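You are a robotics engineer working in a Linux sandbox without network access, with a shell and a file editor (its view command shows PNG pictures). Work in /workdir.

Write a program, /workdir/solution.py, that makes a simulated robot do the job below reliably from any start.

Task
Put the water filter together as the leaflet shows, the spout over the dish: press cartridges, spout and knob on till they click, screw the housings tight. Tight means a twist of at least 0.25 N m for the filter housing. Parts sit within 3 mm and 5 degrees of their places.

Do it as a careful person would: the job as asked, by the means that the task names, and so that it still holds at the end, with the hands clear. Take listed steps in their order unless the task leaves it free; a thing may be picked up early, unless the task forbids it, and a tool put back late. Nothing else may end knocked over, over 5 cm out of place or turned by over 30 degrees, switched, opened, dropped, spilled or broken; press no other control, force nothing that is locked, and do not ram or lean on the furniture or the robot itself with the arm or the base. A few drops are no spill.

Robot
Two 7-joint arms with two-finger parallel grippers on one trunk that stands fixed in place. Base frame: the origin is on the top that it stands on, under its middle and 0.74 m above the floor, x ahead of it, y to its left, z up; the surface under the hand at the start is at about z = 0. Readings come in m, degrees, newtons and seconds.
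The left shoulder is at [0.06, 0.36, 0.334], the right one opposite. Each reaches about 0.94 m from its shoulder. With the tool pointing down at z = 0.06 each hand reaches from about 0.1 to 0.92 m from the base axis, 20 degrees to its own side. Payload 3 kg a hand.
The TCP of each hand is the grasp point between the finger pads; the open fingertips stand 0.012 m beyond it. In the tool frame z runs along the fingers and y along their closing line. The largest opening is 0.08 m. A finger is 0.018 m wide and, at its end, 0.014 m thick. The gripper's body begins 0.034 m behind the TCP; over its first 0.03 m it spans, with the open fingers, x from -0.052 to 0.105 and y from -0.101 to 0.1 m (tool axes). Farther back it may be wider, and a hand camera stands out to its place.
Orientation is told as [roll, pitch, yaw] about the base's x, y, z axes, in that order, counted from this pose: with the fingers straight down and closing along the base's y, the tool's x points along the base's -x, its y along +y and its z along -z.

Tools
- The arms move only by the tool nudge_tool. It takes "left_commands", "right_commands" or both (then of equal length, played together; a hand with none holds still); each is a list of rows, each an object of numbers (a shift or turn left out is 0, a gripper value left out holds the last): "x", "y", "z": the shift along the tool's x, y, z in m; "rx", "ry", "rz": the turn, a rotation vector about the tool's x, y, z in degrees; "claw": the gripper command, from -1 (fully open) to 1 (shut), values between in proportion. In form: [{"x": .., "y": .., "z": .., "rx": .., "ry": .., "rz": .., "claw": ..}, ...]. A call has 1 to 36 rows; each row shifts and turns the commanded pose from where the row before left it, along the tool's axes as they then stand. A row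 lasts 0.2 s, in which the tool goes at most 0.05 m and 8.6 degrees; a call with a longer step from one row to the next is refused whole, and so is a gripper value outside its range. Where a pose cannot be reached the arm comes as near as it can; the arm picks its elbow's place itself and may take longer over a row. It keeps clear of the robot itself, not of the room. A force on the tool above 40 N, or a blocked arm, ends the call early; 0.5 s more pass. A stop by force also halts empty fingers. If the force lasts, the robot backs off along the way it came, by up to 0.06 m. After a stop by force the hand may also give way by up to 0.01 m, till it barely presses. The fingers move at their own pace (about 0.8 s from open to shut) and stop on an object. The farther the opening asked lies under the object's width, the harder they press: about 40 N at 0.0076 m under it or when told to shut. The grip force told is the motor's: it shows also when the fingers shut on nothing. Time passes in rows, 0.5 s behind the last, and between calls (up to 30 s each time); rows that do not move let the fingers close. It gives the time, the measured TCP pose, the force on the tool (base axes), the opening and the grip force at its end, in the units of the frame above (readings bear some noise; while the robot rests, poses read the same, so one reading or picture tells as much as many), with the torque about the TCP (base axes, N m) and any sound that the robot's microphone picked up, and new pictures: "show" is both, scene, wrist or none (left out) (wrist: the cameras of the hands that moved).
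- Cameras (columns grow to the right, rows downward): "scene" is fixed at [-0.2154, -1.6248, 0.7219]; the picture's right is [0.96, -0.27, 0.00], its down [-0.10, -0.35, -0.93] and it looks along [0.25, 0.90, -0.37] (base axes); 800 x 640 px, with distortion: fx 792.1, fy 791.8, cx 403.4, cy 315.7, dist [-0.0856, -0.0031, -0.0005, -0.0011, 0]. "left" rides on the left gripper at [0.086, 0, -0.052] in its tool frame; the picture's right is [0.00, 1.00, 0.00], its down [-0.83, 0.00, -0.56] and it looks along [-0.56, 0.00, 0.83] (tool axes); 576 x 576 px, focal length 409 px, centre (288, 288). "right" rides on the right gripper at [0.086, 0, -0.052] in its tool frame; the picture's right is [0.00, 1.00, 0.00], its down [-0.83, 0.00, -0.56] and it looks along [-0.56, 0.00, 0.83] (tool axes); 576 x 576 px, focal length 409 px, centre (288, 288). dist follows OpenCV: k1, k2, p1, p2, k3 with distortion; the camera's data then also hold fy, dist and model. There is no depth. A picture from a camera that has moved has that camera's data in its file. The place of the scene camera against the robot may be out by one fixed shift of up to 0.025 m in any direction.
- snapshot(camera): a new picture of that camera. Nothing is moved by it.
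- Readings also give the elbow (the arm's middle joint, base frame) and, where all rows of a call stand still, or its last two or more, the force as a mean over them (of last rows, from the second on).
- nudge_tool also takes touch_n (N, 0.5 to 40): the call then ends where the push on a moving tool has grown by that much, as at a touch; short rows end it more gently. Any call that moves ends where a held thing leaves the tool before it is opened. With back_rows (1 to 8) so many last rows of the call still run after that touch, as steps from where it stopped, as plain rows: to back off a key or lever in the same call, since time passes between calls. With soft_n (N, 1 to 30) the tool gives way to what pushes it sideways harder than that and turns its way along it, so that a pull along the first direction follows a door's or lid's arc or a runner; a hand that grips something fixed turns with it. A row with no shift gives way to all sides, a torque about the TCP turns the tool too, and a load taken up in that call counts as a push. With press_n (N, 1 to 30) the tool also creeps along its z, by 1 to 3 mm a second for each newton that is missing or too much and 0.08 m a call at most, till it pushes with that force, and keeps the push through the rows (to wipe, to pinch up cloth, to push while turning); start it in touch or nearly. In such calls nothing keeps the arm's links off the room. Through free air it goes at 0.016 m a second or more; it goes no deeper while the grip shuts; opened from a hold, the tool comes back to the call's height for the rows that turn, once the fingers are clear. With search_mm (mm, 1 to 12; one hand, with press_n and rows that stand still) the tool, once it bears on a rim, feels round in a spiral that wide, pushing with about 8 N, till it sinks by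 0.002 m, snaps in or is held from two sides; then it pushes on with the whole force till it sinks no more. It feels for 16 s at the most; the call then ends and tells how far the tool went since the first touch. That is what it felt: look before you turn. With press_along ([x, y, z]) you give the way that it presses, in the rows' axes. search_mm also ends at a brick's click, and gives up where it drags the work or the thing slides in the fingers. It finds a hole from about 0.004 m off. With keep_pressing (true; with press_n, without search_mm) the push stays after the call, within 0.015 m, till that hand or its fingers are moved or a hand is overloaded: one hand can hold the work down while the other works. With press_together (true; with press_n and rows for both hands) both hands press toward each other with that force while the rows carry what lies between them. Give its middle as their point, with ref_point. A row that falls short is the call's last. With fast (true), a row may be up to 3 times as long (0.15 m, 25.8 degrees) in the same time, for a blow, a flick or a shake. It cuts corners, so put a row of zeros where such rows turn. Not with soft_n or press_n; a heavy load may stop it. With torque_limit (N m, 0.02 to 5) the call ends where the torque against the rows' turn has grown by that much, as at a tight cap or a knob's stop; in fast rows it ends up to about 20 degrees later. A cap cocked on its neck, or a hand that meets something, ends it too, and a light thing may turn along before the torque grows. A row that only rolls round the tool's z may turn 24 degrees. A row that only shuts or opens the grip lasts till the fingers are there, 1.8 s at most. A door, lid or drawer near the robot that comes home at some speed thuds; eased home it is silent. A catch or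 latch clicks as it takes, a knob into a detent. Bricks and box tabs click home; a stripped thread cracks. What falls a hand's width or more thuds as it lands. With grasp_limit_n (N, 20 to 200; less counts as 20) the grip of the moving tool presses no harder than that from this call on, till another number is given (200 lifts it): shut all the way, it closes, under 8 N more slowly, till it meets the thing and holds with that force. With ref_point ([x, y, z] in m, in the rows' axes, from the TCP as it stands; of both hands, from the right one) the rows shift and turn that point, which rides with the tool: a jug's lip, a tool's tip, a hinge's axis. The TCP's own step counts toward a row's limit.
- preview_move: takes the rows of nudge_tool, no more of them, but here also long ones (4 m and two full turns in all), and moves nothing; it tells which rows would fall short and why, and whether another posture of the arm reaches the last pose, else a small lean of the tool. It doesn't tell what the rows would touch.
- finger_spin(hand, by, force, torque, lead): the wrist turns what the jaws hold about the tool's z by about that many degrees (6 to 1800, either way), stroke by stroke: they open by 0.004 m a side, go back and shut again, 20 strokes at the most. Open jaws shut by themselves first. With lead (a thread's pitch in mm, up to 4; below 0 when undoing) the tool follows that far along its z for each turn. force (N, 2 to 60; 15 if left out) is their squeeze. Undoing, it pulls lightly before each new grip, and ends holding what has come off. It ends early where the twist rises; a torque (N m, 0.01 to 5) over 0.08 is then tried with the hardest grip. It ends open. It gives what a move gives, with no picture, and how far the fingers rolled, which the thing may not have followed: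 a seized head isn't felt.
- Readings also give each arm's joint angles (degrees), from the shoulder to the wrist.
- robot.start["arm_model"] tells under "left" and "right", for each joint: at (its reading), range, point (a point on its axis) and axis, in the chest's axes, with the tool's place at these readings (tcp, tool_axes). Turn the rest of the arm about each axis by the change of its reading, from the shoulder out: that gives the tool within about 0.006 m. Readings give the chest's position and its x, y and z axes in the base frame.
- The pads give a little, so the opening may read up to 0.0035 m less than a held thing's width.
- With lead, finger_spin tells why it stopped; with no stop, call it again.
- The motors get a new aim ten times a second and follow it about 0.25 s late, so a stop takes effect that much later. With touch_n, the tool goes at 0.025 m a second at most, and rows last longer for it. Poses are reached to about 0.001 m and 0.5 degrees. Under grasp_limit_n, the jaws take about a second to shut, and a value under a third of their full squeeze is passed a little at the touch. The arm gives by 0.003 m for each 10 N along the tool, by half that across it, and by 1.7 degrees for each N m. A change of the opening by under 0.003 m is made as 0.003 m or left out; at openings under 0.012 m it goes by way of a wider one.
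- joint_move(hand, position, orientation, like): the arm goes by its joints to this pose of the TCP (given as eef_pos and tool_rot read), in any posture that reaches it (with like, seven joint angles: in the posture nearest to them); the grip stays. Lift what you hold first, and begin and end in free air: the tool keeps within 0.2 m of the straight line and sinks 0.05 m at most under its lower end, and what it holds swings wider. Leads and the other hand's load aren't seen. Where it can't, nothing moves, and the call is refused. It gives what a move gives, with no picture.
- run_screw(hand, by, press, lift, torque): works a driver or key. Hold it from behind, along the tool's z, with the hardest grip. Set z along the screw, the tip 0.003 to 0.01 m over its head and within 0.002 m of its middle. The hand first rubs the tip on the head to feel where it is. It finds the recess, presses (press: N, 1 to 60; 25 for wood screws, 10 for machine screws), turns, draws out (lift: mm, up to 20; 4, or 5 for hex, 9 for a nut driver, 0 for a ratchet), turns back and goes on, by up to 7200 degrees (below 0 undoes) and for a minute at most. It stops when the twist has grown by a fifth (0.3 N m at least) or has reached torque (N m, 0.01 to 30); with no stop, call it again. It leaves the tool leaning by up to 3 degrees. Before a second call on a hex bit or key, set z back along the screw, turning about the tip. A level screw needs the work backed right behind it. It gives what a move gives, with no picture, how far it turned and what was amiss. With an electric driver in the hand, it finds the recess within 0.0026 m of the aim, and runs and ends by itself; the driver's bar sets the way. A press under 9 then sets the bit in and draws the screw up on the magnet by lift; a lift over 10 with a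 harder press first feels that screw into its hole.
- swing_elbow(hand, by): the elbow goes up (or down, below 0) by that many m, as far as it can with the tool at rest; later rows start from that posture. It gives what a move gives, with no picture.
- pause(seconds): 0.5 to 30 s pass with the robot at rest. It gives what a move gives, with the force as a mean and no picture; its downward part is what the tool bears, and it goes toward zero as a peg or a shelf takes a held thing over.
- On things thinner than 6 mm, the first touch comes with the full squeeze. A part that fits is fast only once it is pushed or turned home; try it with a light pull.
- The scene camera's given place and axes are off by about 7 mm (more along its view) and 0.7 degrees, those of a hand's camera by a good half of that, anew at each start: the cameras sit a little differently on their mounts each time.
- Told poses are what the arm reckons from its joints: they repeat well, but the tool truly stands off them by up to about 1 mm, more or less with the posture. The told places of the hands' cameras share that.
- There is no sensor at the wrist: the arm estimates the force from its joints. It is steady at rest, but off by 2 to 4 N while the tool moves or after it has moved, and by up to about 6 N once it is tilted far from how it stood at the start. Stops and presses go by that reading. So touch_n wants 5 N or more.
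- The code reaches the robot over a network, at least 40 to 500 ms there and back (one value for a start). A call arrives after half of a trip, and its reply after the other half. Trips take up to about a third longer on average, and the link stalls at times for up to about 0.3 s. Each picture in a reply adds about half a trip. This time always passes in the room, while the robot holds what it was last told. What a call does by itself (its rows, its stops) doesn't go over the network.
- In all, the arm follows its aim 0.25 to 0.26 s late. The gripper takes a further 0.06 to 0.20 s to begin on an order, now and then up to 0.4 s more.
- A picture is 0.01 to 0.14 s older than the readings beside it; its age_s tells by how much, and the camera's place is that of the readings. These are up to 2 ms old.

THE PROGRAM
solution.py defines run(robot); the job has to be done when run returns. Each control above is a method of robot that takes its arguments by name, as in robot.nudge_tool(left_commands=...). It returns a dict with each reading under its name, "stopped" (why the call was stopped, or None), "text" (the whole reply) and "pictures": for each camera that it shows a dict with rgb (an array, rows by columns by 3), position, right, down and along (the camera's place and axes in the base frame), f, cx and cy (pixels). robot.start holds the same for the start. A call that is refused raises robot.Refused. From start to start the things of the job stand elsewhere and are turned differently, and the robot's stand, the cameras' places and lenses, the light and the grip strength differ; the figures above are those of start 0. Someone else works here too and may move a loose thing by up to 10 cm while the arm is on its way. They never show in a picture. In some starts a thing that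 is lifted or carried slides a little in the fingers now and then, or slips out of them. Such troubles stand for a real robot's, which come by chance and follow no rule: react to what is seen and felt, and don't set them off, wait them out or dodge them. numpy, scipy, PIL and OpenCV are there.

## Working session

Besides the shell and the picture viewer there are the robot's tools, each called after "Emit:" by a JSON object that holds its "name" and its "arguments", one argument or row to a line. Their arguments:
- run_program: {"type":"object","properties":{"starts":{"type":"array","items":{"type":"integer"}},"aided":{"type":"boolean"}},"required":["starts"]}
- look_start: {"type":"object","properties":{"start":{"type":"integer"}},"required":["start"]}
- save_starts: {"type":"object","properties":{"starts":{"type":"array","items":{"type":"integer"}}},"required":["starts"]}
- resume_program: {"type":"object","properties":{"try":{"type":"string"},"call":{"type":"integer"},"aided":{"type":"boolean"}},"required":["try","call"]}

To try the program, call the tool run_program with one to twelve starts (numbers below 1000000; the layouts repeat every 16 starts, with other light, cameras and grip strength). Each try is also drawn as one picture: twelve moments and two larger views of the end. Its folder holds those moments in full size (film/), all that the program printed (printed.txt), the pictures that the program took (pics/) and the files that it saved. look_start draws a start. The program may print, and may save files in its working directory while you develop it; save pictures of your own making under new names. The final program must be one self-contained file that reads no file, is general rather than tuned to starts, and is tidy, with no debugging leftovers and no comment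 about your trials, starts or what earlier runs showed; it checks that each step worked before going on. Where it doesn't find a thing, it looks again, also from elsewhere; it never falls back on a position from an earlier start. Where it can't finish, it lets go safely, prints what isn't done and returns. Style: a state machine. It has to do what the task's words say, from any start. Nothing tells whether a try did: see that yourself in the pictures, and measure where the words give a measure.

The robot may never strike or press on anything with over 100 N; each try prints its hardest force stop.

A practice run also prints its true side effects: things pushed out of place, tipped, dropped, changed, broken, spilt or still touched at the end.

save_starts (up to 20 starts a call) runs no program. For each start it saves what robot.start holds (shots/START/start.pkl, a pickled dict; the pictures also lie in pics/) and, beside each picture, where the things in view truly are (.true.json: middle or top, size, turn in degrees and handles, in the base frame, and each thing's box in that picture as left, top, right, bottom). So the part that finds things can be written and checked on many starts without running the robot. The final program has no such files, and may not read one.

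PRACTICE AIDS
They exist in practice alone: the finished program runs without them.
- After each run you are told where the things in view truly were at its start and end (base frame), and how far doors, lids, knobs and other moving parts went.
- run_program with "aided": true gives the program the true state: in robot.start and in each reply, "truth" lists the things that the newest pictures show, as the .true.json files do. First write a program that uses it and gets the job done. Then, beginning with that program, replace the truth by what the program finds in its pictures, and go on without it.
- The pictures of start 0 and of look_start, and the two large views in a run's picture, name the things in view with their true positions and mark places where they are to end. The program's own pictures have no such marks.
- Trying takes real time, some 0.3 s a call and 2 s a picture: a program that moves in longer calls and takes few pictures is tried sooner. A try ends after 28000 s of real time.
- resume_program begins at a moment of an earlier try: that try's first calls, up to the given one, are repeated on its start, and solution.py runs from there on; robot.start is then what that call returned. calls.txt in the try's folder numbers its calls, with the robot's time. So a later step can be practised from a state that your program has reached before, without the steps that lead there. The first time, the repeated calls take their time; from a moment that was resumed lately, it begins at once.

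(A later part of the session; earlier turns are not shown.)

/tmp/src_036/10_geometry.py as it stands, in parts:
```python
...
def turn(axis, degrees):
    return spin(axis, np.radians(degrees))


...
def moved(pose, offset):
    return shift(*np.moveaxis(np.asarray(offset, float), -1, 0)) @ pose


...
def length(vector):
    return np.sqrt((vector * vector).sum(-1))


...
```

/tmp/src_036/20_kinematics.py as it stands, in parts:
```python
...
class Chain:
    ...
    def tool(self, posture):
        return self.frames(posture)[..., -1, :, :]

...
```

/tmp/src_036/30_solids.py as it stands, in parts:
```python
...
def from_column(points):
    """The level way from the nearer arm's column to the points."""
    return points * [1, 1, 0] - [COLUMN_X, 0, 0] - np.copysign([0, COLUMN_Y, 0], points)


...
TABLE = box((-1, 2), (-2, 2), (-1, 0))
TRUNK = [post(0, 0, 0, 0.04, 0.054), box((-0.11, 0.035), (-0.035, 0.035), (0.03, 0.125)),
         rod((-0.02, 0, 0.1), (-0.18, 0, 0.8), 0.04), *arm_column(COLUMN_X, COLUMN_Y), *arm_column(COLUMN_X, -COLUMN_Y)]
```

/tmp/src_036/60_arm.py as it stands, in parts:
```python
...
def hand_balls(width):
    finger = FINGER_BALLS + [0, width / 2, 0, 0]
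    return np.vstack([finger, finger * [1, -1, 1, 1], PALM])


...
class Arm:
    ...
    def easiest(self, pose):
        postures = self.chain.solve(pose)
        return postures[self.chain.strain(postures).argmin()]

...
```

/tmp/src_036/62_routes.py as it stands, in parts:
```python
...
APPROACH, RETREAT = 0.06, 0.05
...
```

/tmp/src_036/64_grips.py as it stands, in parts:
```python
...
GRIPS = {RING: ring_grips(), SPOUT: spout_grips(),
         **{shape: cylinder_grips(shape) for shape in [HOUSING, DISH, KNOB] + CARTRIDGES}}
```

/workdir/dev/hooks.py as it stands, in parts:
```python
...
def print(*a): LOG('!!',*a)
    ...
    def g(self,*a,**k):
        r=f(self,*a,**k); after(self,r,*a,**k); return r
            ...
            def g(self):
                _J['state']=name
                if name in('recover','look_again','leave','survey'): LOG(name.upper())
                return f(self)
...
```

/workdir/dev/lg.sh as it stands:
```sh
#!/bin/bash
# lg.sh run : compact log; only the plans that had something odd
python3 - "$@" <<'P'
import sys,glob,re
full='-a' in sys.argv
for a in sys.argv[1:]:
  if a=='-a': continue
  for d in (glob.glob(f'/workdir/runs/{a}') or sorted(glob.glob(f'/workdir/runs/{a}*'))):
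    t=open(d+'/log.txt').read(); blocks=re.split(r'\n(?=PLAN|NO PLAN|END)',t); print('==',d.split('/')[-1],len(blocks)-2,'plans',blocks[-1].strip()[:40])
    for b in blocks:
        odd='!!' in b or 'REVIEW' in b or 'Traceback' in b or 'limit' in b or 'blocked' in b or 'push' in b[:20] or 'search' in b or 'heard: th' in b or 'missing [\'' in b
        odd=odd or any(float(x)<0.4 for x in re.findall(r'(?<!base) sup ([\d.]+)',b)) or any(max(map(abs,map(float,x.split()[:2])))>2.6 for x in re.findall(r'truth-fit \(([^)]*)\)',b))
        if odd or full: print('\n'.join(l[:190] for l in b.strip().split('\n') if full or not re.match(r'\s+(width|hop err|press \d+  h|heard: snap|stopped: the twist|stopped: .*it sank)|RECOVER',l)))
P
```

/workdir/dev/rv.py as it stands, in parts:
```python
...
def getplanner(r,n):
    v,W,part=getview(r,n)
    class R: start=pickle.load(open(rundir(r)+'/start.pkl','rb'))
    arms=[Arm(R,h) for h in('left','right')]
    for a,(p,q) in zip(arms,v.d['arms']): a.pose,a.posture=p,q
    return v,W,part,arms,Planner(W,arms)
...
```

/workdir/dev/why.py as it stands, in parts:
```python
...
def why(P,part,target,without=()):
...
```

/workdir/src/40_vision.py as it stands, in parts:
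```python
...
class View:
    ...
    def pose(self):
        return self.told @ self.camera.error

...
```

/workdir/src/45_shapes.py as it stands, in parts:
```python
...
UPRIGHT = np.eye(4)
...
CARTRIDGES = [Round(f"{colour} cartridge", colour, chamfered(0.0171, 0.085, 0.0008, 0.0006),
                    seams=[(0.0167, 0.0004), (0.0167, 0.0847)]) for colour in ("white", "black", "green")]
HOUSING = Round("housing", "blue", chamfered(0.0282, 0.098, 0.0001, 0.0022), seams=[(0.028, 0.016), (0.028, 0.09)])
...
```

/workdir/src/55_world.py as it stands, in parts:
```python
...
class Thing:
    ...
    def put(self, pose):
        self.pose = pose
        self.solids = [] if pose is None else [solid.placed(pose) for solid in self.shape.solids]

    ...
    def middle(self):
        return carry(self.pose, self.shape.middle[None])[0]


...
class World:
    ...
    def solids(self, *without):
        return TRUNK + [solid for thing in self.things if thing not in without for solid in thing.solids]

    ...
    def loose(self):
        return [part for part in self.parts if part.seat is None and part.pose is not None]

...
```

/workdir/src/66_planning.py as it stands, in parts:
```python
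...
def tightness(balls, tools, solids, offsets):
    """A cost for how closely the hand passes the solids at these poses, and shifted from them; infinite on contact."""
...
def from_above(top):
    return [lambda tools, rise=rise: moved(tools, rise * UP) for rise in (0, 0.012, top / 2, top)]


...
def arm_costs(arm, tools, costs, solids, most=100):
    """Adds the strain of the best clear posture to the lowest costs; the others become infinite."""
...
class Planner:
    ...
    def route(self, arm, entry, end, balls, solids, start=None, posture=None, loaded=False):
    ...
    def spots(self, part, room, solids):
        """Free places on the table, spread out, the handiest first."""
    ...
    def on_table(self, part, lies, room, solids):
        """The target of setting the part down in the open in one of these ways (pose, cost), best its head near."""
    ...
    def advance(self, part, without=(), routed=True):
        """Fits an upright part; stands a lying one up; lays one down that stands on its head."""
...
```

```bash
cd /workdir; bash dev/lg.sh 039_start122 | cut -c1-170 | tail -60
```

```text
   feel off (-0.4 0.3 0.1)
LOOK_AGAIN
   orient white -0.81
PLAN 961s push left white cartridge at [0.301 0.348 0.017] [-0.051 -0.001  0.   ] [-0.5  -0.01 -0.87]
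   v89 appro d(0.7 0.1 -0.0) turn 0 sup 1.00 truth-fit (-0.5 0.4 -0.1)
   orient white 0.62
   feel off (0.5 0.0 0.6)
LOOK_AGAIN
   orient white -0.98
NO PLAN
!! Setback: there is no way to the white cartridge
   (v94 in choose)
SURVEY
   orient housi 0.62
   v95 seatfit survey white d(-0.7 -2.5 0.8) turn 1.5 s 0.37
   v95 seatfit survey white d(-0.3 -1.5 -1.0) turn 0.5 s 0.36
   v95 seatfit survey white d(-0.4 -0.8 -5.8) turn 0.8 s 0.39
   v95 seatfit survey white d(-1.3 -1.5 -2.5) turn 1.5 s 0.39
   v95 seatfit survey white d(0.3 -3.3 6.8) turn 1.8 s 0.35
   v95 seatfit survey white d(1.5 -0.8 1.6) turn 0.9 s 0.35
   v95 seatfit survey white d(1.5 -0.1 1.7) turn 2.3 s 0.36
   v95 seatfit survey white d(1.6 0.3 0.0) turn 1.0 s 0.37
   v95 seatfit survey white d(-1.6 2.1 -2.3) turn 1.5 s 0.42
   v95 seatfit survey white d(-3.2 1.4 -0.8) turn 2.6 s 0.36
   orient white -0.28
   v95 seatfit survey dish d(-0.8 0.4 0.8) turn 0.8 s 0.50
SURVEYED ['white', 'black', 'green'] missing [] base (409.5 30.1 -0.0) ['(3.3 2.4 -5.1)', '(2.2 0.1 -1.4)']
NO PLAN
!! Setback: there is no way to the white cartridge
   (v109 in choose)
SURVEY
   orient housi 0.60
   v110 seatfit survey white d(-1.3 -2.7 -2.2) turn 1.1 s 0.37
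   v110 seatfit survey white d(-0.1 0.8 2.5) turn 1.0 s 0.36
   v110 seatfit survey white d(-0.4 1.1 -1.7) turn 1.6 s 0.41
   orient white -0.31
   v110 seatfit survey dish d(-0.6 0.7 -1.5) turn 1.0 s 0.48
SURVEYED ['white', 'black', 'green'] missing [] base (409.5 30.1 -0.0) ['(3.3 2.4 -5.1)', '(2.2 0.1 -1.4)']
NO PLAN
!! Setback: there is no way to the white cartridge
   (v124 in choose)
SURVEY
   orient housi 0.62
   v125 seatfit survey white d(0.3 1.6 -0.8) turn 1.2 s 0.36
   v125 seatfit survey white d(0.1 -1.2 -5.8) turn 0.7 s 0.36
   v125 seatfit survey white d(-1.9 0.9 1.2) turn 0.4 s 0.36
   orient white -0.15
   v125 seatfit survey dish d(-0.7 0.2 0.4) turn 1.0 s 0.45
SURVEYED ['white', 'black', 'green'] missing [] base (409.5 30.1 -0.0) ['(3.3 2.4 -5.1)', '(2.2 0.1 -1.4)']
NO PLAN
!! Setback: there is no way to the white cartridge
   (v140 in choose)
LEAVE
!! Not done: a white cartridge isn't fitted.
!! Not done: a housing isn't fitted.
!! Not done: a housing isn't fitted.
!! Not done: a housing isn't fitted.
!! Not done: a dish isn't fitted.
!! Not done: a spout isn't fitted.
!! Not done: a knob isn't fitted.
```

```bash
cd /workdir; for d in runs/038_start120 runs/039_start*; do echo "== $d"; grep "!!" $d/log.txt | sed 's/stopped in row [0-9]* //; s/; the commanded.*//; s/!! Setback: //' | sort | uniq -c | cut -c1-130; done
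```

```text
== runs/038_start120
      1 (right hand): the held thing left the tool
      1 the green cartridge isn't where it was
      2 the way is out of reach
== runs/039_start121
      5 it found no way there; nothing moved
      1 the place isn't free
      1 there is no way to the seal ring
== runs/039_start122
      1 !! Not done: a dish isn't fitted.
      3 !! Not done: a housing isn't fitted.
      1 !! Not done: a knob isn't fitted.
      1 !! Not done: a spout isn't fitted.
      1 !! Not done: a white cartridge isn't fitted.
      1 (left hand): the held thing left the tool
      1 (right hand): the held thing left the tool
      1 the place isn't free
      4 there is no way to the white cartridge
== runs/039_start123
      1 the seal ring isn't on its seat
== runs/039_start124
      1 !! hop off 6.0
      1 the dish isn't on its seat
== runs/039_start125
      2 (left hand): the held thing left the tool
== runs/039_start126
      1 !! hop off 8.0
      1 (left hand): the held thing left the tool
      1 the black cartridge isn't where it was
      1 the green cartridge doesn't click
      1 the seal ring isn't in the fingers
== runs/039_start127
      2 (left hand): the held thing left the tool
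      1 (right hand): the arm was blocked (arm near the robot's body)
      2 (right hand): the held thing left the tool
== runs/039_start128
      2 (right hand): the held thing left the tool
      5 it found no way there; nothing moved
      1 the way is out of reach
      2 the way on is out of reach
== runs/039_start129
      2 (left hand): the held thing left the tool
== runs/039_start130
      3 (left hand): the held thing left the tool
      2 the fingers met something
      3 the spout isn't in the fingers
      1 there is no way to the spout
== runs/039_start131
== runs/039_start132
      1 (left hand): the held thing left the tool
      2 (right hand): the held thing left the tool
      1 the fingers met something
      1 the housing isn't where it was
```

```bash
cd /workdir; bash dev/lg.sh 039_start122 -a | grep -v seatfit | cut -c1-170 | sed -n '/PLAN 7[0-9][0-9]s/,/NO PLAN/p' | head -70; python3 dev/rv.py 039_start122 84 85 88 89 91 93; cat dev/why.py
```

```text
PLAN 708s left white cartridge at [0.332 0.55  0.017] grip z42 tilt 120 -> lie
   v67 appro d(-0.8 -0.3 -0.0) turn 0 sup 0.89 truth-fit (-0.7 -0.2 -0.1)
   width 0.0324
   v68 fit white d(0.7 0.1 -2.7) rot[ 0 -5  0] sup 0.95 truth-fit (-0.9 -0.3 -2.4)
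   feel off (0.2 0.1 11.2)
   v69 check d(0.7 -0.2 -0.0) turn 0 sup 1.00 truth-fit (-0.7 0.1 -0.1)
PLAN 738s left white cartridge at [0.391 0.43  0.017] grip z42 tilt 120 -> lie
   v70 appro d(0.1 0.1 -0.0) turn 0 sup 0.91 truth-fit (-0.8 0.0 -0.1)
   orient white 0.77
   width 0.0324
   stopped: stopped in row 5 (left hand): the held thing left the tool; the commanded pose is now the measured one
!! Setback: stopped in row 5 (left hand): the held thing left the tool; the commanded pose is now the measured one
   (v71 in carry)
RECOVER
   feel off (-0.3 -0.2 0.3)
LOOK_AGAIN
   orient white -0.98
PLAN 786s left white cartridge at [0.369 0.475 0.017] grip z69 tilt 120 -> lie
   v76 appro d(-1.0 0.4 0.0) turn 0 sup 0.98 truth-fit (0.9 0.3 -0.1)
   width 0.0325
   v77 fit white d(0.6 0.4 -0.6) rot[0 0 0] sup 0.80 truth-fit (0.5 0.4 -0.7)
   feel off (0.5 -0.7 6.7)
   v78 check d(0.9 0.7 0.0) turn 1 sup 0.88 truth-fit (0.1 -0.8 -0.1)
PLAN 820s push left white cartridge at [0.391 0.351 0.017] [-0.051 -0.001 -0.   ] [-0.24  0.09 -0.97]
   width 0.0000
   v79 appro d(0.1 -0.9 0.0) turn 0 sup 0.88 truth-fit (-0.0 0.1 -0.1)
   feel off (-0.1 0.1 -0.0)
LOOK_AGAIN
PLAN 879s push left white cartridge at [0.346 0.349 0.017] [-0.051 -0.001  0.   ] [-0.26 -0.   -0.97]
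   width 0.0000
   v84 appro d(0.8 -0.0 -0.0) turn 0 sup 1.00 truth-fit (-0.5 0.3 -0.1)
   feel off (-0.4 0.3 0.1)
LOOK_AGAIN
   hop err 2.0
   hop err 2.0
   hop err 3.0
   orient white -0.81
PLAN 961s push left white cartridge at [0.301 0.348 0.017] [-0.051 -0.001  0.   ] [-0.5  -0.01 -0.87]
   width 0.0000
   v89 appro d(0.7 0.1 -0.0) turn 0 sup 1.00 truth-fit (-0.5 0.4 -0.1)
   orient white 0.62
   feel off (0.5 0.0 0.6)
LOOK_AGAIN
   orient white -0.98
NO PLAN
import sys; sys.path.insert(0,'/workdir/dev')
from plansim import *
def why(P,part,target,without=()):
    sol=P.solids(part,*without); grips=[g for g in GRIPS[part.shape] if g.fits or not target.seat]
    pk=P.picks(part,grips,sol)
    if not pk: print('  no picks'); return
    for a in P.arms:
        c=arm_costs(a,pk[1],pk[3],sol,250); out=[]
        for i in sorted(set(pk[0][np.isfinite(c)])):
            g=grips[i]; pl=P.placings(a,part,g.tool,g,target,sol); cc=np.where(pk[0]==i,c,np.inf); k=cc.argmin()
            rt=P.route(a,moved(pk[1][k],APPROACH*UP),pk[1][k],hand_balls(pk[2][k]),sol+part.solids) if np.isfinite(pl).any() else 0
            out.append('%.0f/%d f%.1f p%.1f %s'%(g.tool[2,3]*1000,round(math.degrees(math.acos(-g.tool[2,2]))),cc[k],pl.min(),'' if rt==0 else 'R' if rt else 'noR'))
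        print('  ',a.hand,len(pk[0]),' | '.join(out[:10]))
if __name__=='__main__':
    ims=[]
    for s in sys.argv[1:]:
        W,arms,P=stuck(int(s)+16); ims.append(top(W,sc=600))
        for part in W.due():
            print(s,part.shape.name,part.middle.round(3),part.pose[:3,2].round(2),'overlap %.4f'%W.overlap(part,part.pose))
            T=P.at_seat(W.seats_for(part)[0]) if upright(part.pose) else P.on_table(part,[(UPRIGHT,0)],0.065,P.solids(part))
            why(P,part,T)
    tile(ims,2)
```

View /workdir/v/a.png

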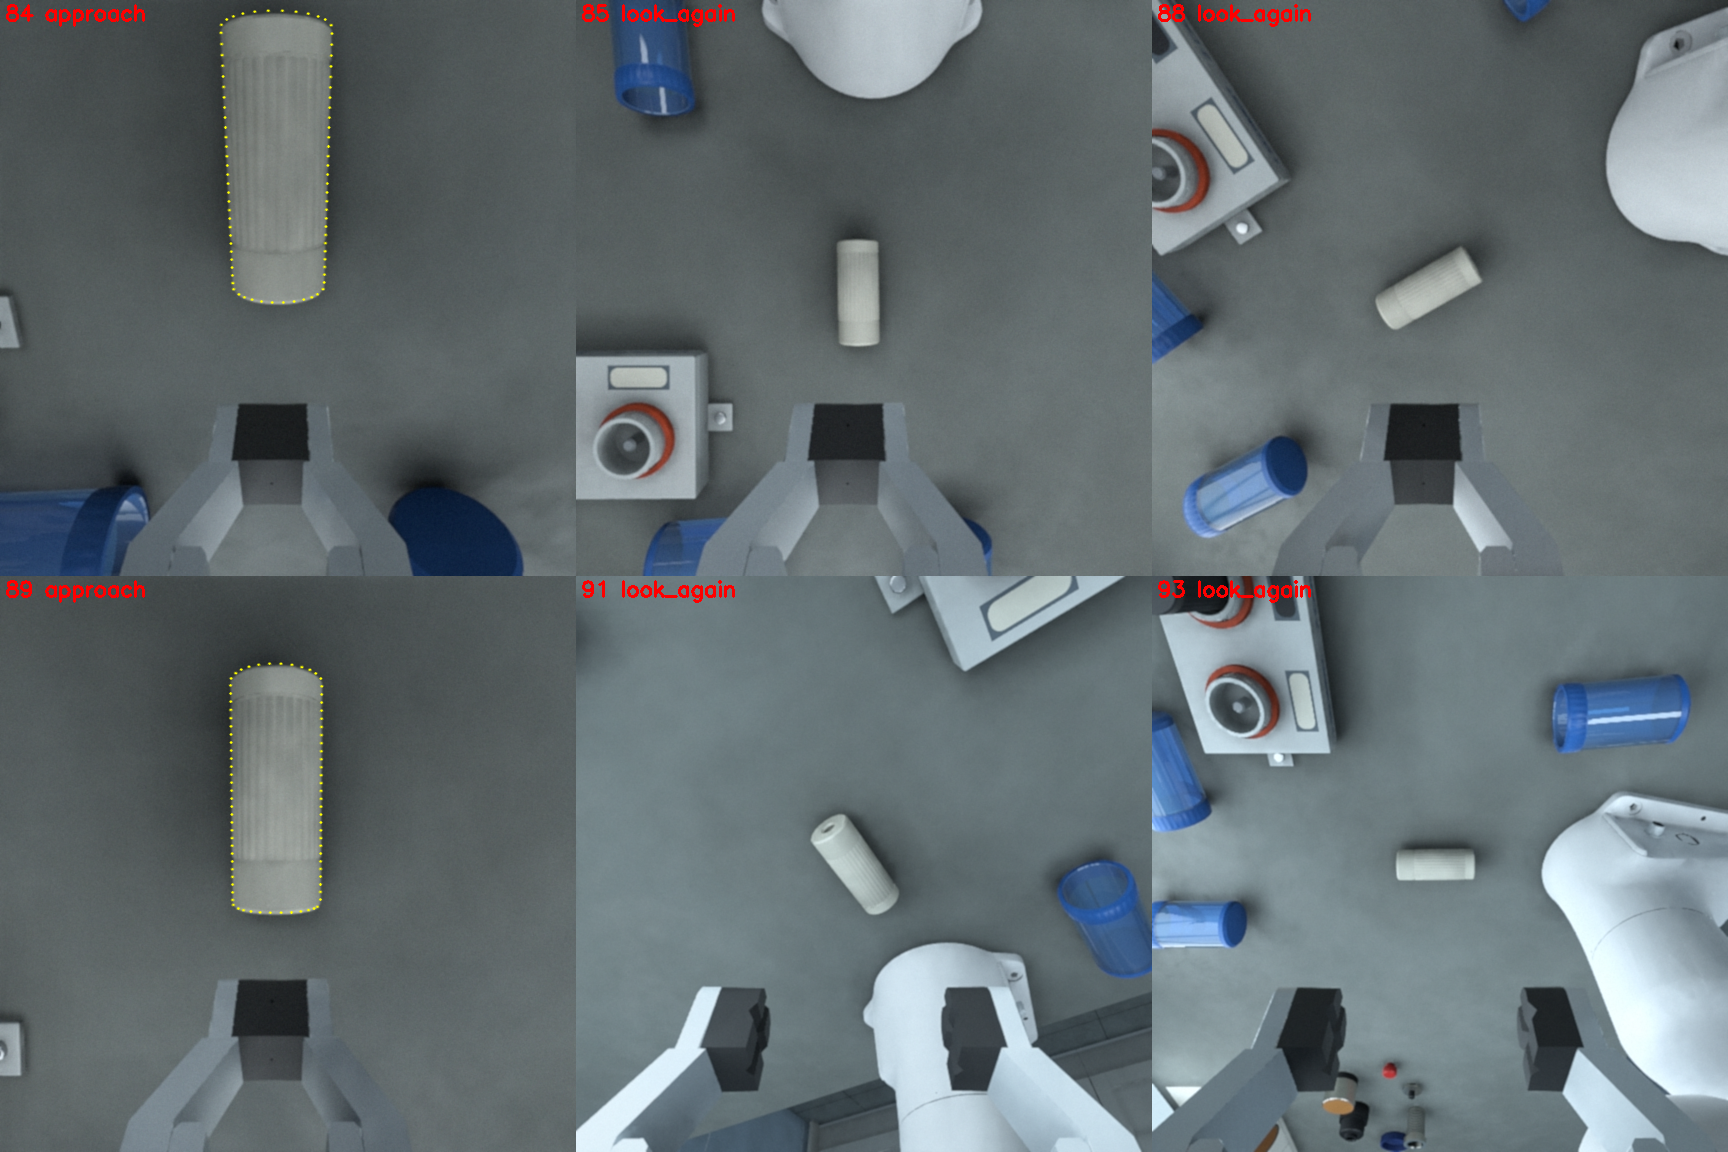

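```bash
cd /workdir; bash dev/lg.sh 039_start122 -a | grep "PLAN\|!!" | cut -c1-150 | sed -n 1,22p; cat > /tmp/t.py <<'P'
import sys; sys.path.insert(0,'/workdir/dev')
from rv import *
import why as Y
for n in (67,70,79,89,94):
    v,W,part,arms,P=getplanner('039_start122',n)
    part=[p for p in W.parts if p.shape is CARTRIDGES[0]][0]
    print(n,part.middle.round(3),part.pose[:3,2].round(2))
    print('  spots',[(s[:2].round(2).tolist(),round(c,1)) for s,c in P.spots(part,0.065,P.solids(part))])
    T=P.on_table(part,[(UPRIGHT,0)],0.065,P.solids(part))
    Y.why(P,part,T)
    part.set_aside=1
    print('  ->',P.advance(part) is not None)
P
OMP_NUM_THREADS=1 python3 /tmp/t.py
```

```text
PLAN 144s left seal ring at [0.2   0.022 0.004] grip z16 tilt 0 -> seat
PLAN 176s right seal ring at [0.197 0.112 0.004] grip z16 tilt 0 -> seat
PLAN 218s left seal ring at [ 0.126 -0.118  0.004] grip z16 tilt 0 -> seat
PLAN 261s left housing at [0.256 0.212 0.028] grip z16 tilt 120 -> lie
PLAN 306s push right white cartridge at [0.201 0.349 0.017] [0.015 0.049 0.   ] [-0.64  0.19 -0.74]
PLAN 374s right black cartridge at [0.337 0.308 0.017] grip z69 tilt 60 -> up
!! Setback: stopped in row 7 (right hand): the held thing left the tool; the commanded pose is now the measured one
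PLAN 445s right black cartridge at [0.326 0.233 0.017] grip z30 tilt 60 -> up
!! Setback: the place isn't free
PLAN 488s right black cartridge at [ 0.397 -0.378  0.042] grip z52 tilt 0 -> seat
PLAN 524s right green cartridge at [0.303 0.064 0.017] grip z16 tilt 75 -> lie
PLAN 561s right green cartridge at [0.189 0.032 0.017] grip z69 tilt 48 -> up
PLAN 594s right green cartridge at [0.189 0.05  0.043] grip z52 tilt 0 -> seat
PLAN 629s left housing at [0.37  0.498 0.028] grip z68 tilt 105 -> lie
PLAN 670s left white cartridge at [0.206 0.394 0.017] grip z8 tilt 140 -> lie
PLAN 708s left white cartridge at [0.332 0.55  0.017] grip z42 tilt 120 -> lie
PLAN 738s left white cartridge at [0.391 0.43  0.017] grip z42 tilt 120 -> lie
!! Setback: stopped in row 5 (left hand): the held thing left the tool; the commanded pose is now the measured one
PLAN 786s left white cartridge at [0.369 0.475 0.017] grip z69 tilt 120 -> lie
PLAN 820s push left white cartridge at [0.391 0.351 0.017] [-0.051 -0.001 -0.   ] [-0.24  0.09 -0.97]
PLAN 879s push left white cartridge at [0.346 0.349 0.017] [-0.051 -0.001  0.   ] [-0.26 -0.   -0.97]
PLAN 961s push left white cartridge at [0.301 0.348 0.017] [-0.051 -0.001  0.   ] [-0.5  -0.01 -0.87]
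67 [0.332 0.55  0.017] [-0.97 -0.26  0.  ]
  spots [([0.33, 0.55], np.float64(0.5)), ([0.37, 0.45], np.float64(0.6)), ([0.45, 0.55], np.float64(1.0)), ([0.39, 0.35], np.float64(1.1)), ([0.19, 0.05], np.float64(1.3)), ([0.57, 0.55], np.float64(1.6)), ([0.27, 0.11], np.float64(1.6)), ([0.39, -0.39], np.float64(2.3))]
   left 50 69/48 f8.0 p1.5 noR | 69/60 f6.4 pinf  | 69/60 f6.8 p1.2 noR | 69/75 f3.1 pinf  | 69/75 f3.3 p3.2 R | 69/105 f1.7 pinf  | 69/105 f1.4 pinf  | 69/120 f1.4 pinf  | 55/60 f6.3 pinf  | 55/60 f6.6 p1.2 noR
   right 50 
  -> False
70 [0.391 0.43  0.017] [-0.97 -0.26  0.  ]
  spots [([0.39, 0.43], np.float64(0.4)), ([0.39, 0.53], np.float64(0.7)), ([0.39, 0.33], np.float64(0.8)), ([0.19, 0.05], np.float64(1.1)), ([0.49, 0.55], np.float64(1.1)), ([0.27, 0.11], np.float64(1.4)), ([0.59, 0.55], np.float64(1.8)), ([0.39, -0.39], np.float64(2.1))]
   left 36 69/60 f8.9 pinf  | 69/60 f9.4 p1.1 noR | 69/75 f3.6 pinf  | 69/75 f3.7 p3.2 noR | 69/105 f1.2 pinf  | 69/105 f1.3 pinf  | 55/60 f8.4 pinf  | 55/60 f8.8 p1.2 noR | 55/75 f3.4 pinf  | 55/75 f3.6 p3.4 noR
   right 36 
  -> False
79 [0.391 0.351 0.017] [-1.   -0.02 -0.  ]
  spots [([0.39, 0.39], np.float64(0.4)), ([0.39, 0.49], np.float64(0.7)), ([0.19, 0.05], np.float64(0.9)), ([0.47, 0.55], np.float64(1.2)), ([0.27, 0.11], np.float64(1.3)), ([0.59, 0.55], np.float64(1.9)), ([0.39, -0.39], np.float64(1.9)), ([0.51, -0.39], np.float64(1.9))]
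   left 47 69/60 f9.2 pinf  | 69/60 f9.9 p1.1 noR | 69/75 f3.7 pinf  | 69/75 f4.0 p3.2 R | 69/105 f1.3 pinf  | 69/105 f1.4 pinf  | 69/120 f1.1 pinf  | 55/60 f8.6 pinf  | 55/60 f9.0 p1.2 noR | 55/75 f3.5 pinf 
   right 47 69/90 f0.9 pinf  | 69/90 f1.3 p6.7 noR | 55/90 f1.0 pinf  | 55/90 f1.4 pinf  | 42/75 f1.1 pinf  | 42/75 f1.5 pinf  | 42/90 f1.2 pinf  | 42/90 f1.6 pinf  | 30/60 f1.7 p1.8 noR | 30/75 f1.2 pinf 
  -> False
89 [0.301 0.348 0.017] [-1.   -0.01  0.  ]
  spots [([0.39, 0.39], np.float64(0.6)), ([0.37, 0.49], np.float64(0.8)), ([0.19, 0.05], np.float64(0.9)), ([0.27, 0.11], np.float64(1.2)), ([0.45, 0.55], np.float64(1.3)), ([0.57, 0.55], np.float64(1.8)), ([0.39, -0.39], np.float64(1.9)), ([0.51, -0.39], np.float64(2.0))]
   left 41 69/120 f2.1 pinf  | 55/75 f9.4 p3.6 noR | 55/105 f3.6 pinf  | 55/120 f1.9 pinf  | 42/75 f6.8 pinf  | 42/75 f6.9 pinf  | 42/105 f3.3 pinf  | 42/120 f1.8 pinf  | 42/120 f1.9 pinf  | 30/75 f5.9 pinf 
   right 41 69/120 f1.3 pinf  | 55/90 f1.6 pinf  | 55/90 f2.4 pinf  | 55/120 f1.5 pinf  | 42/105 f1.7 pinf  | 42/120 f2.0 pinf  | 42/120 f2.3 pinf  | 30/105 f1.5 pinf  | 30/105 f1.9 pinf  | 16/105 f1.7 pinf 
  -> False
94 [0.256 0.347 0.017] [-1.   -0.01  0.  ]
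  spots [([0.39, 0.39], np.float64(0.6)), ([0.37, 0.49], np.float64(0.8)), ([0.19, 0.05], np.float64(0.8)), ([0.27, 0.11], np.float64(1.2)), ([0.45, 0.55], np.float64(1.3)), ([0.57, 0.55], np.float64(1.9)), ([0.39, -0.39], np.float64(1.9)), ([0.51, -0.39], np.float64(2.0))]
   left 30 55/120 f3.6 pinf  | 42/120 f3.3 pinf  | 30/120 f2.7 pinf  | 30/120 f2.8 pinf  | 16/75 f10.5 pinf  | 16/120 f2.5 pinf  | 16/120 f2.5 pinf  | 16/132 f1.9 pinf  | 8/140 f2.5 pinf  | 2/140 f3.5 pinf 
   right 30 55/120 f1.4 pinf  | 42/120 f1.6 pinf  | 42/120 f1.9 pinf  | 30/120 f1.8 pinf  | 30/120 f2.1 pinf  | 16/90 f1.9 pinf  | 16/90 f2.6 pinf  | 16/120 f1.9 pinf  | 16/120 f2.3 pinf 
  -> False
```

```bash
cd /workdir; cat src/20_kinematics.py | sed -n 1,89p; grep -n "def from_column" -A6 src/*.py; cat > /tmp/t.py <<'P'
import sys; sys.path.insert(0,'/workdir/dev')
from rv import *
import time
v,W,part,arms,P=getplanner('039_start122',79); arm=arms[0]; sh=CARTRIDGES[0]
G=[g for g in GRIPS[sh] if abs(g.tool[2,3]-0.069)<1e-3 and 0.2<-g.tool[2,2]<0.7]
print([(round(math.degrees(math.acos(-g.tool[2,2]))),round(g.cost,2)) for g in G])
H=np.arange(0,360,30); print('     ',' '.join('%5d'%h for h in H))
for r in (0.28,0.32,0.36,0.4,0.45,0.5,0.55,0.62,0.7):
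    places=moved(turn(2,H)@sh.lying,np.array([0.06+r,0.36,0])); t=time.time()
    C=np.array([arm_costs(arm,places@g.tool,tightness(hand_balls(0.056),places@g.tool,[TABLE],from_above(APPROACH)),[TABLE]+TRUNK) for g in G])
    print('%.2f '%r,' '.join('%5.1f'%c for c in C[:4].min(0)),'  | 75:',' '.join('%4.1f'%c for c in C[4:].min(0)),'%.1fs'%(time.time()-t))
print(places[0][:3,2])
P
OMP_NUM_THREADS=1 python3 /tmp/t.py
```

```text
# ---------------------------------------------------------------------------
# Kinematics of one arm.
# ---------------------------------------------------------------------------
class Chain:
    """Forward and inverse kinematics. Postures are seven joint angles in radians."""

    LINKS = [shift(a) @ turn(0, twist) @ shift(z=d) for a, d, twist in (
        (0, 0, 0), (0, 0, -90), (0, 0.316, 90), (0.0825, 0, 90), (-0.0825, 0.384, -90), (0, 0, 90), (0.088, 0, 90))]
    TOOL = shift(z=0.207) @ turn(2, 180)
    ZERO = np.radians([0, 0, 0, 0, 0, 180, 0])

    def __init__(self, model, chest):
        self.shoulder = np.array(model["point"][0]) + chest
        side = np.sign(model["axis"][0][2])
        self.sign = np.array([side, 1, side, -1, side, -1, side])
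        ends = self.posture(np.array(model["range"]).T)
        self.low, self.high = ends.min(0), ends.max(0)

    def posture(self, readings):
        return np.radians(readings) * self.sign + self.ZERO

    def readings(self, posture):
        return np.degrees((posture - self.ZERO) * self.sign)

    def frames(self, posture):
        """The poses of the seven links and of the tool."""
        joints = spin(2, posture)
        frames = [shift(*self.shoulder)]
        for i, link in enumerate(self.LINKS):
            frames.append(frames[-1] @ link @ joints[..., i, :, :])
        return np.stack(frames[1:] + [frames[-1] @ self.TOOL], -3)

    def tool(self, posture):
        return self.frames(posture)[..., -1, :, :]

    def slack(self, posture):
        """How far the joint that is nearest to its end stands from it, in degrees."""
        gap = np.minimum(posture - self.low, self.high - posture).min(-1)
        return np.degrees(np.nan_to_num(gap, nan=-1.0))

    def strain(self, posture):
        """Small for relaxed postures, infinite for those out of range."""
        share = (2 * posture - self.low - self.high) / (self.high - self.low)
        strain = (share ** 2 * [1, 0.3, 2, 0.2, 1, 0.2, 0.3]).sum(-1)
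        strain += 50 * (np.maximum(np.abs(share) - 0.8, 0) ** 2).sum(-1)
        strain += 20 * np.maximum(posture[..., 3] + 0.9, 0) ** 2 + 5 * np.maximum(np.abs(posture[..., 4]) - 1.6, 0) ** 2
        return np.where((self.slack(posture) > 3) & (posture[..., 3] < -0.6), strain, np.inf)

    def solve(self, pose, samples=40):
        """Postures that reach the pose, for evenly spaced angles of the last joint (nan where none)."""
        last = np.linspace(self.low[6], self.high[6], samples + 2)[1:-1]
        wrist = (pose @ invert(self.TOOL))[..., None, :, :] @ spin(2, -last) @ invert(self.LINKS[6])
        reach = np.einsum("...ji,...j->...i", wrist[..., :3, :3], self.shoulder - origin(wrist))
        upper, fore = complex(-0.0825, -0.316), complex(-0.0825, 0.384)
        with np.errstate(invalid="ignore"):
            cosine = (abs(upper) ** 2 + abs(fore) ** 2 - length(reach) ** 2) / (2 * abs(upper * fore))
            elbow = wrap(np.angle(upper / fore) + np.arccos(cosine))
            span = upper * np.exp(-1j * elbow) - fore
            roll = np.arcsin(reach[..., 2] / span.real)
        postures = []
        for fifth in (roll, wrap(np.pi - roll)):
            sixth = np.arctan2(span.imag, span.real * np.cos(fifth)) - np.arctan2(reach[..., 1], reach[..., 0])
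            lower = (self.LINKS[3] @ spin(2, elbow) @ self.LINKS[4] @ spin(2, fifth) @ self.LINKS[5] @ spin(2, sixth))
            ball = wrist[..., :3, :3] @ np.swapaxes(lower[..., :3, :3], -1, -2)
            for way in (1, -1):
                postures.append(np.stack(np.broadcast_arrays(
                    np.arctan2(way * ball[..., 1, 2], way * ball[..., 0, 2]),
                    way * np.arccos(np.clip(ball[..., 2, 2], -1, 1)),
                    np.arctan2(way * ball[..., 2, 1], -way * ball[..., 2, 0]),
                    elbow, fifth, sixth % (2 * np.pi), last), -1))
        return np.concatenate(postures, -2)

    def follow(self, posture, poses):
        """The postures along a row of poses when the joints move as little as they can (nan where they fail)."""
        trail = []
        for goal in np.moveaxis(poses, -3, 0):
            for _ in range(4):
                frames = self.frames(posture)
                tool, axes = frames[..., -1, :, :], frames[..., :7, :3, 2]
                twist = np.cross(tool[..., :3, :3], goal[..., :3, :3], axis=-2).sum(-1) / 2
                error = np.concatenate([origin(goal) - origin(tool), twist], -1)
                levers = origin(tool)[..., None, :] - origin(frames)[..., :7, :]
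                effect = np.concatenate([np.cross(axes, levers), axes], -1)
                square = np.swapaxes(effect, -1, -2) @ effect + 1e-5 * np.eye(6)
                posture = posture + np.clip((effect @ np.linalg.solve(square, error[..., None]))[..., 0], -0.4, 0.4)
                if not (length(error) > 0.02).any():
                    break
            trail.append(np.where(length(error)[..., None] < 0.03, posture, np.nan))
        return np.stack(trail, -2)
src/30_solids.py:88:def from_column(points):
src/30_solids.py-89-    """The level way from the nearer arm's column to the points."""
src/30_solids.py-90-    return points * [1, 1, 0] - [COLUMN_X, 0, 0] - np.copysign([0, COLUMN_Y, 0], points)
src/30_solids.py-91-
src/30_solids.py-92-
src/30_solids.py-93-COLUMN_X, COLUMN_Y = 0.06, 0.36
src/30_solids.py-94-TABLE = box((-1, 2), (-2, 2), (-1, 0))
[(48, 0.0), (48, 0.3), (60, 0.1), (60, 0.4), (75, 0.23), (75, 0.53)]
          0    30    60    90   120   150   180   210   240   270   300   330
0.28    0.3   0.3   0.4   0.7   2.6   7.1   inf   6.1   inf   0.7   0.3   0.3   | 75:  0.6  0.7  1.2  2.0  inf  4.0  5.4  3.9  inf  1.9  1.1  0.7 0.0s
0.32    0.2   0.3   0.3   0.5   1.4   4.8  10.2   4.7   1.3   0.5   0.3   0.2   | 75:  0.3  0.4  0.5  1.0  1.4  2.7  3.8  2.7  1.5  0.9  0.4  0.4 0.0s
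0.36    0.2   0.3   0.3   0.4   1.0   3.9   7.8   3.8   0.8   0.4   0.3   0.2   | 75:  0.3  0.3  0.4  0.5  0.9  1.8  2.8  1.8  0.8  0.5  0.4  0.3 0.0s
0.40    0.2   0.3   0.3   0.5   0.7   3.4   6.4   3.3   1.2   0.4   0.3   0.2   | 75:  0.3  0.3  0.4  0.5  0.7  0.9  1.3  0.9  0.6  0.4  0.3  0.3 0.0s
0.45    0.2   0.2   0.3   0.4   0.8   2.0   5.2   2.1   0.8   0.4   0.3   0.2   | 75:  0.3  0.3  0.4  0.4  0.5  0.6  0.6  0.6  0.5  0.4  0.3  0.3 0.0s
0.50    0.2   0.2   0.3   0.4   0.7   1.2   4.2   1.3   0.5   0.3   0.2   0.2   | 75:  0.3  0.3  0.3  0.4  0.4  0.4  0.4  0.5  0.4  0.3  0.3  0.2 0.0s
0.55    0.2   0.3   0.3   0.4   0.6   0.7   1.8   0.8   0.5   0.3   0.2   0.2   | 75:  0.3  0.3  0.3  0.3  0.4  0.4  0.4  0.4  0.4  0.3  0.2  0.2 0.0s
0.62    0.3   0.3   0.3   0.4   0.5   0.5   0.8   0.6   0.4   0.3   0.3   0.3   | 75:  0.3  0.3  0.3  0.3  0.3  0.3  0.3  0.4  0.3  0.3  0.3  0.3 0.0s
0.70    inf   inf   0.4   0.4   0.4   0.4   0.4   0.5   0.4   0.3   0.4   inf   | 75:  0.4  0.4  0.4  0.3  0.3  0.3  0.3  0.4  0.3  0.3  0.3  0.3 0.0s
[1. 0. 0.]
```

```bash
cd /workdir; cat > dev/upend.py <<'P'
import sys; sys.path.insert(0,'/workdir/dev')
from rv import *
import time
k=int(sys.argv[1])
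v,W,part,arms,P=getplanner('039_start122',79)
for p in W.loose(): p.put(None)
for a in arms: a.pose=a.park; a.posture=a.easiest(a.park)
part=[p for p in W.parts if p.shape is (CARTRIDGES[0],HOUSING)[k]][0]; H=np.arange(0,360,30)
print(part.shape.name,'  ',' '.join('%6d'%h for h in H))
for x,y in ((0.39,0.35),(0.39,0.45),(0.33,0.55),(0.47,0.5),(0.55,0.5),(0.19,0.05),(0.27,0.11),(0.39,-0.39),(0.5,-0.35)):
    out=[]; d=from_column(np.array([x,y,0])); a0=math.degrees(math.atan2(d[1],d[0]))
    for h in H:
        part.put(moved(turn(2,a0+h)@part.shape.lying,np.array([x,y,0]))); part.set_aside=1
        pl=P.advance(part)
        out.append('  --  ' if pl is None else '%s%2.0f%s%s'%(pl.arm.hand[0],pl.route.cost+pl.onward.cost,'h' if pl.route.hop is not None else ' ','H' if pl.onward.hop is not None else ' ')+' ')
    print('%.2f %5.2f r%.2f'%(x,y,length(d)),' '.join(out),flush=True)
P
(OMP_NUM_THREADS=1 timeout 560 python3 dev/upend.py 0 > /tmp/u0.txt & OMP_NUM_THREADS=1 timeout 560 python3 dev/upend.py 1 > /tmp/u1.txt; wait); cat /tmp/u0.txt /tmp/u1.txt
```

```text
white cartridge         0     30     60     90    120    150    180    210    240    270    300    330
0.39  0.35 r0.33 l 1    l 1    l 1    l 1    l 3h     --     --   r 8    l 1    l 1    l 1    l 1   
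0.39  0.45 r0.34 l 1    l 1    l 2    l 2    l 3h   l 6    l 2    l 6    l 1    l 1    l 1    l 1   
0.33  0.55 r0.33 l 4    l 3h   l 4h   l 3h   l 3h     --     --     --   l 4    l 2    l 1    l 2   
0.47  0.50 r0.43 l 2    l 2    l 2    l 7 H  l 3    l 5h   l 2    l 3h   l 2    l 2    l 1    l 1   
0.55  0.50 r0.51 l 3    l 2    l 2    l 2    l 3    l 3    l 3    l 4h   l 2    l 1    l 1    l 3h  
0.19  0.05 r0.34 l 1    l 1    l 2    r 2    r 2    r 3    r 4    r 6h   r 4h   l 4    l 2    l 1   
0.27  0.11 r0.33 l 3      --   r 4    r 3    r 3    r 5    r 5h   r 2    r 2    l 2    l 2    l 2   
0.39 -0.39 r0.33 r 1    r 1    r 1    r 1    r 4    l 6h     --     --   r 3h   r 2    r 2    r 2   
0.50 -0.35 r0.44 r 1    r 3h   r 1    r 1    r 2    r 3h   r 1    r 5h   r 2    r 2    r 2    r 1   
housing         0     30     60     90    120    150    180    210    240    270    300    330
0.39  0.35 r0.33 l 1    l 1    l 1    l 2    l 2    l 2    r 3    r 6    r 3    l 1    l 1    l 1   
0.39  0.45 r0.34 l 1    l 1    l 2    l 2    l 3    l11    l 4h   l 3    l 2    l 1    l 1    l 1   
0.33  0.55 r0.33 l 2    l 5h   l 3h   l 4    l 5h   l 3h   l 5h   l 3    l 2    l 2    l 1    l 2   
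0.47  0.50 r0.43 l 2    l 2    l 3    l 3    l 4    l 8    l 2    l 2    l 2    l 1    l 1    l 1   
0.55  0.50 r0.51 l 2    l 2    l 2    l 2    l 3    l 3    l 1    l 3    l 2    l 1    l 1    l 1   
0.19  0.05 r0.34 l 1    l 1    l 1    r 2    r 2    r 2    r 2    r 2    r 2    l 2    l 2    l 1   
0.27  0.11 r0.33 l 3    l 3    l 2    r 2    r 2    r 2    r 4    r 2    r 2    l 2    l 2    l 2   
0.39 -0.39 r0.33 r 1    r 1    r 1    r 1    l 5    r 7    r 2    r 2    r 4    r 2    r 2    r 2   
0.50 -0.35 r0.44 r 1    r 1    r 1    r 1    r 2    r 2    r 2    r 5    r 2    r 2    r 2    r 1   
```

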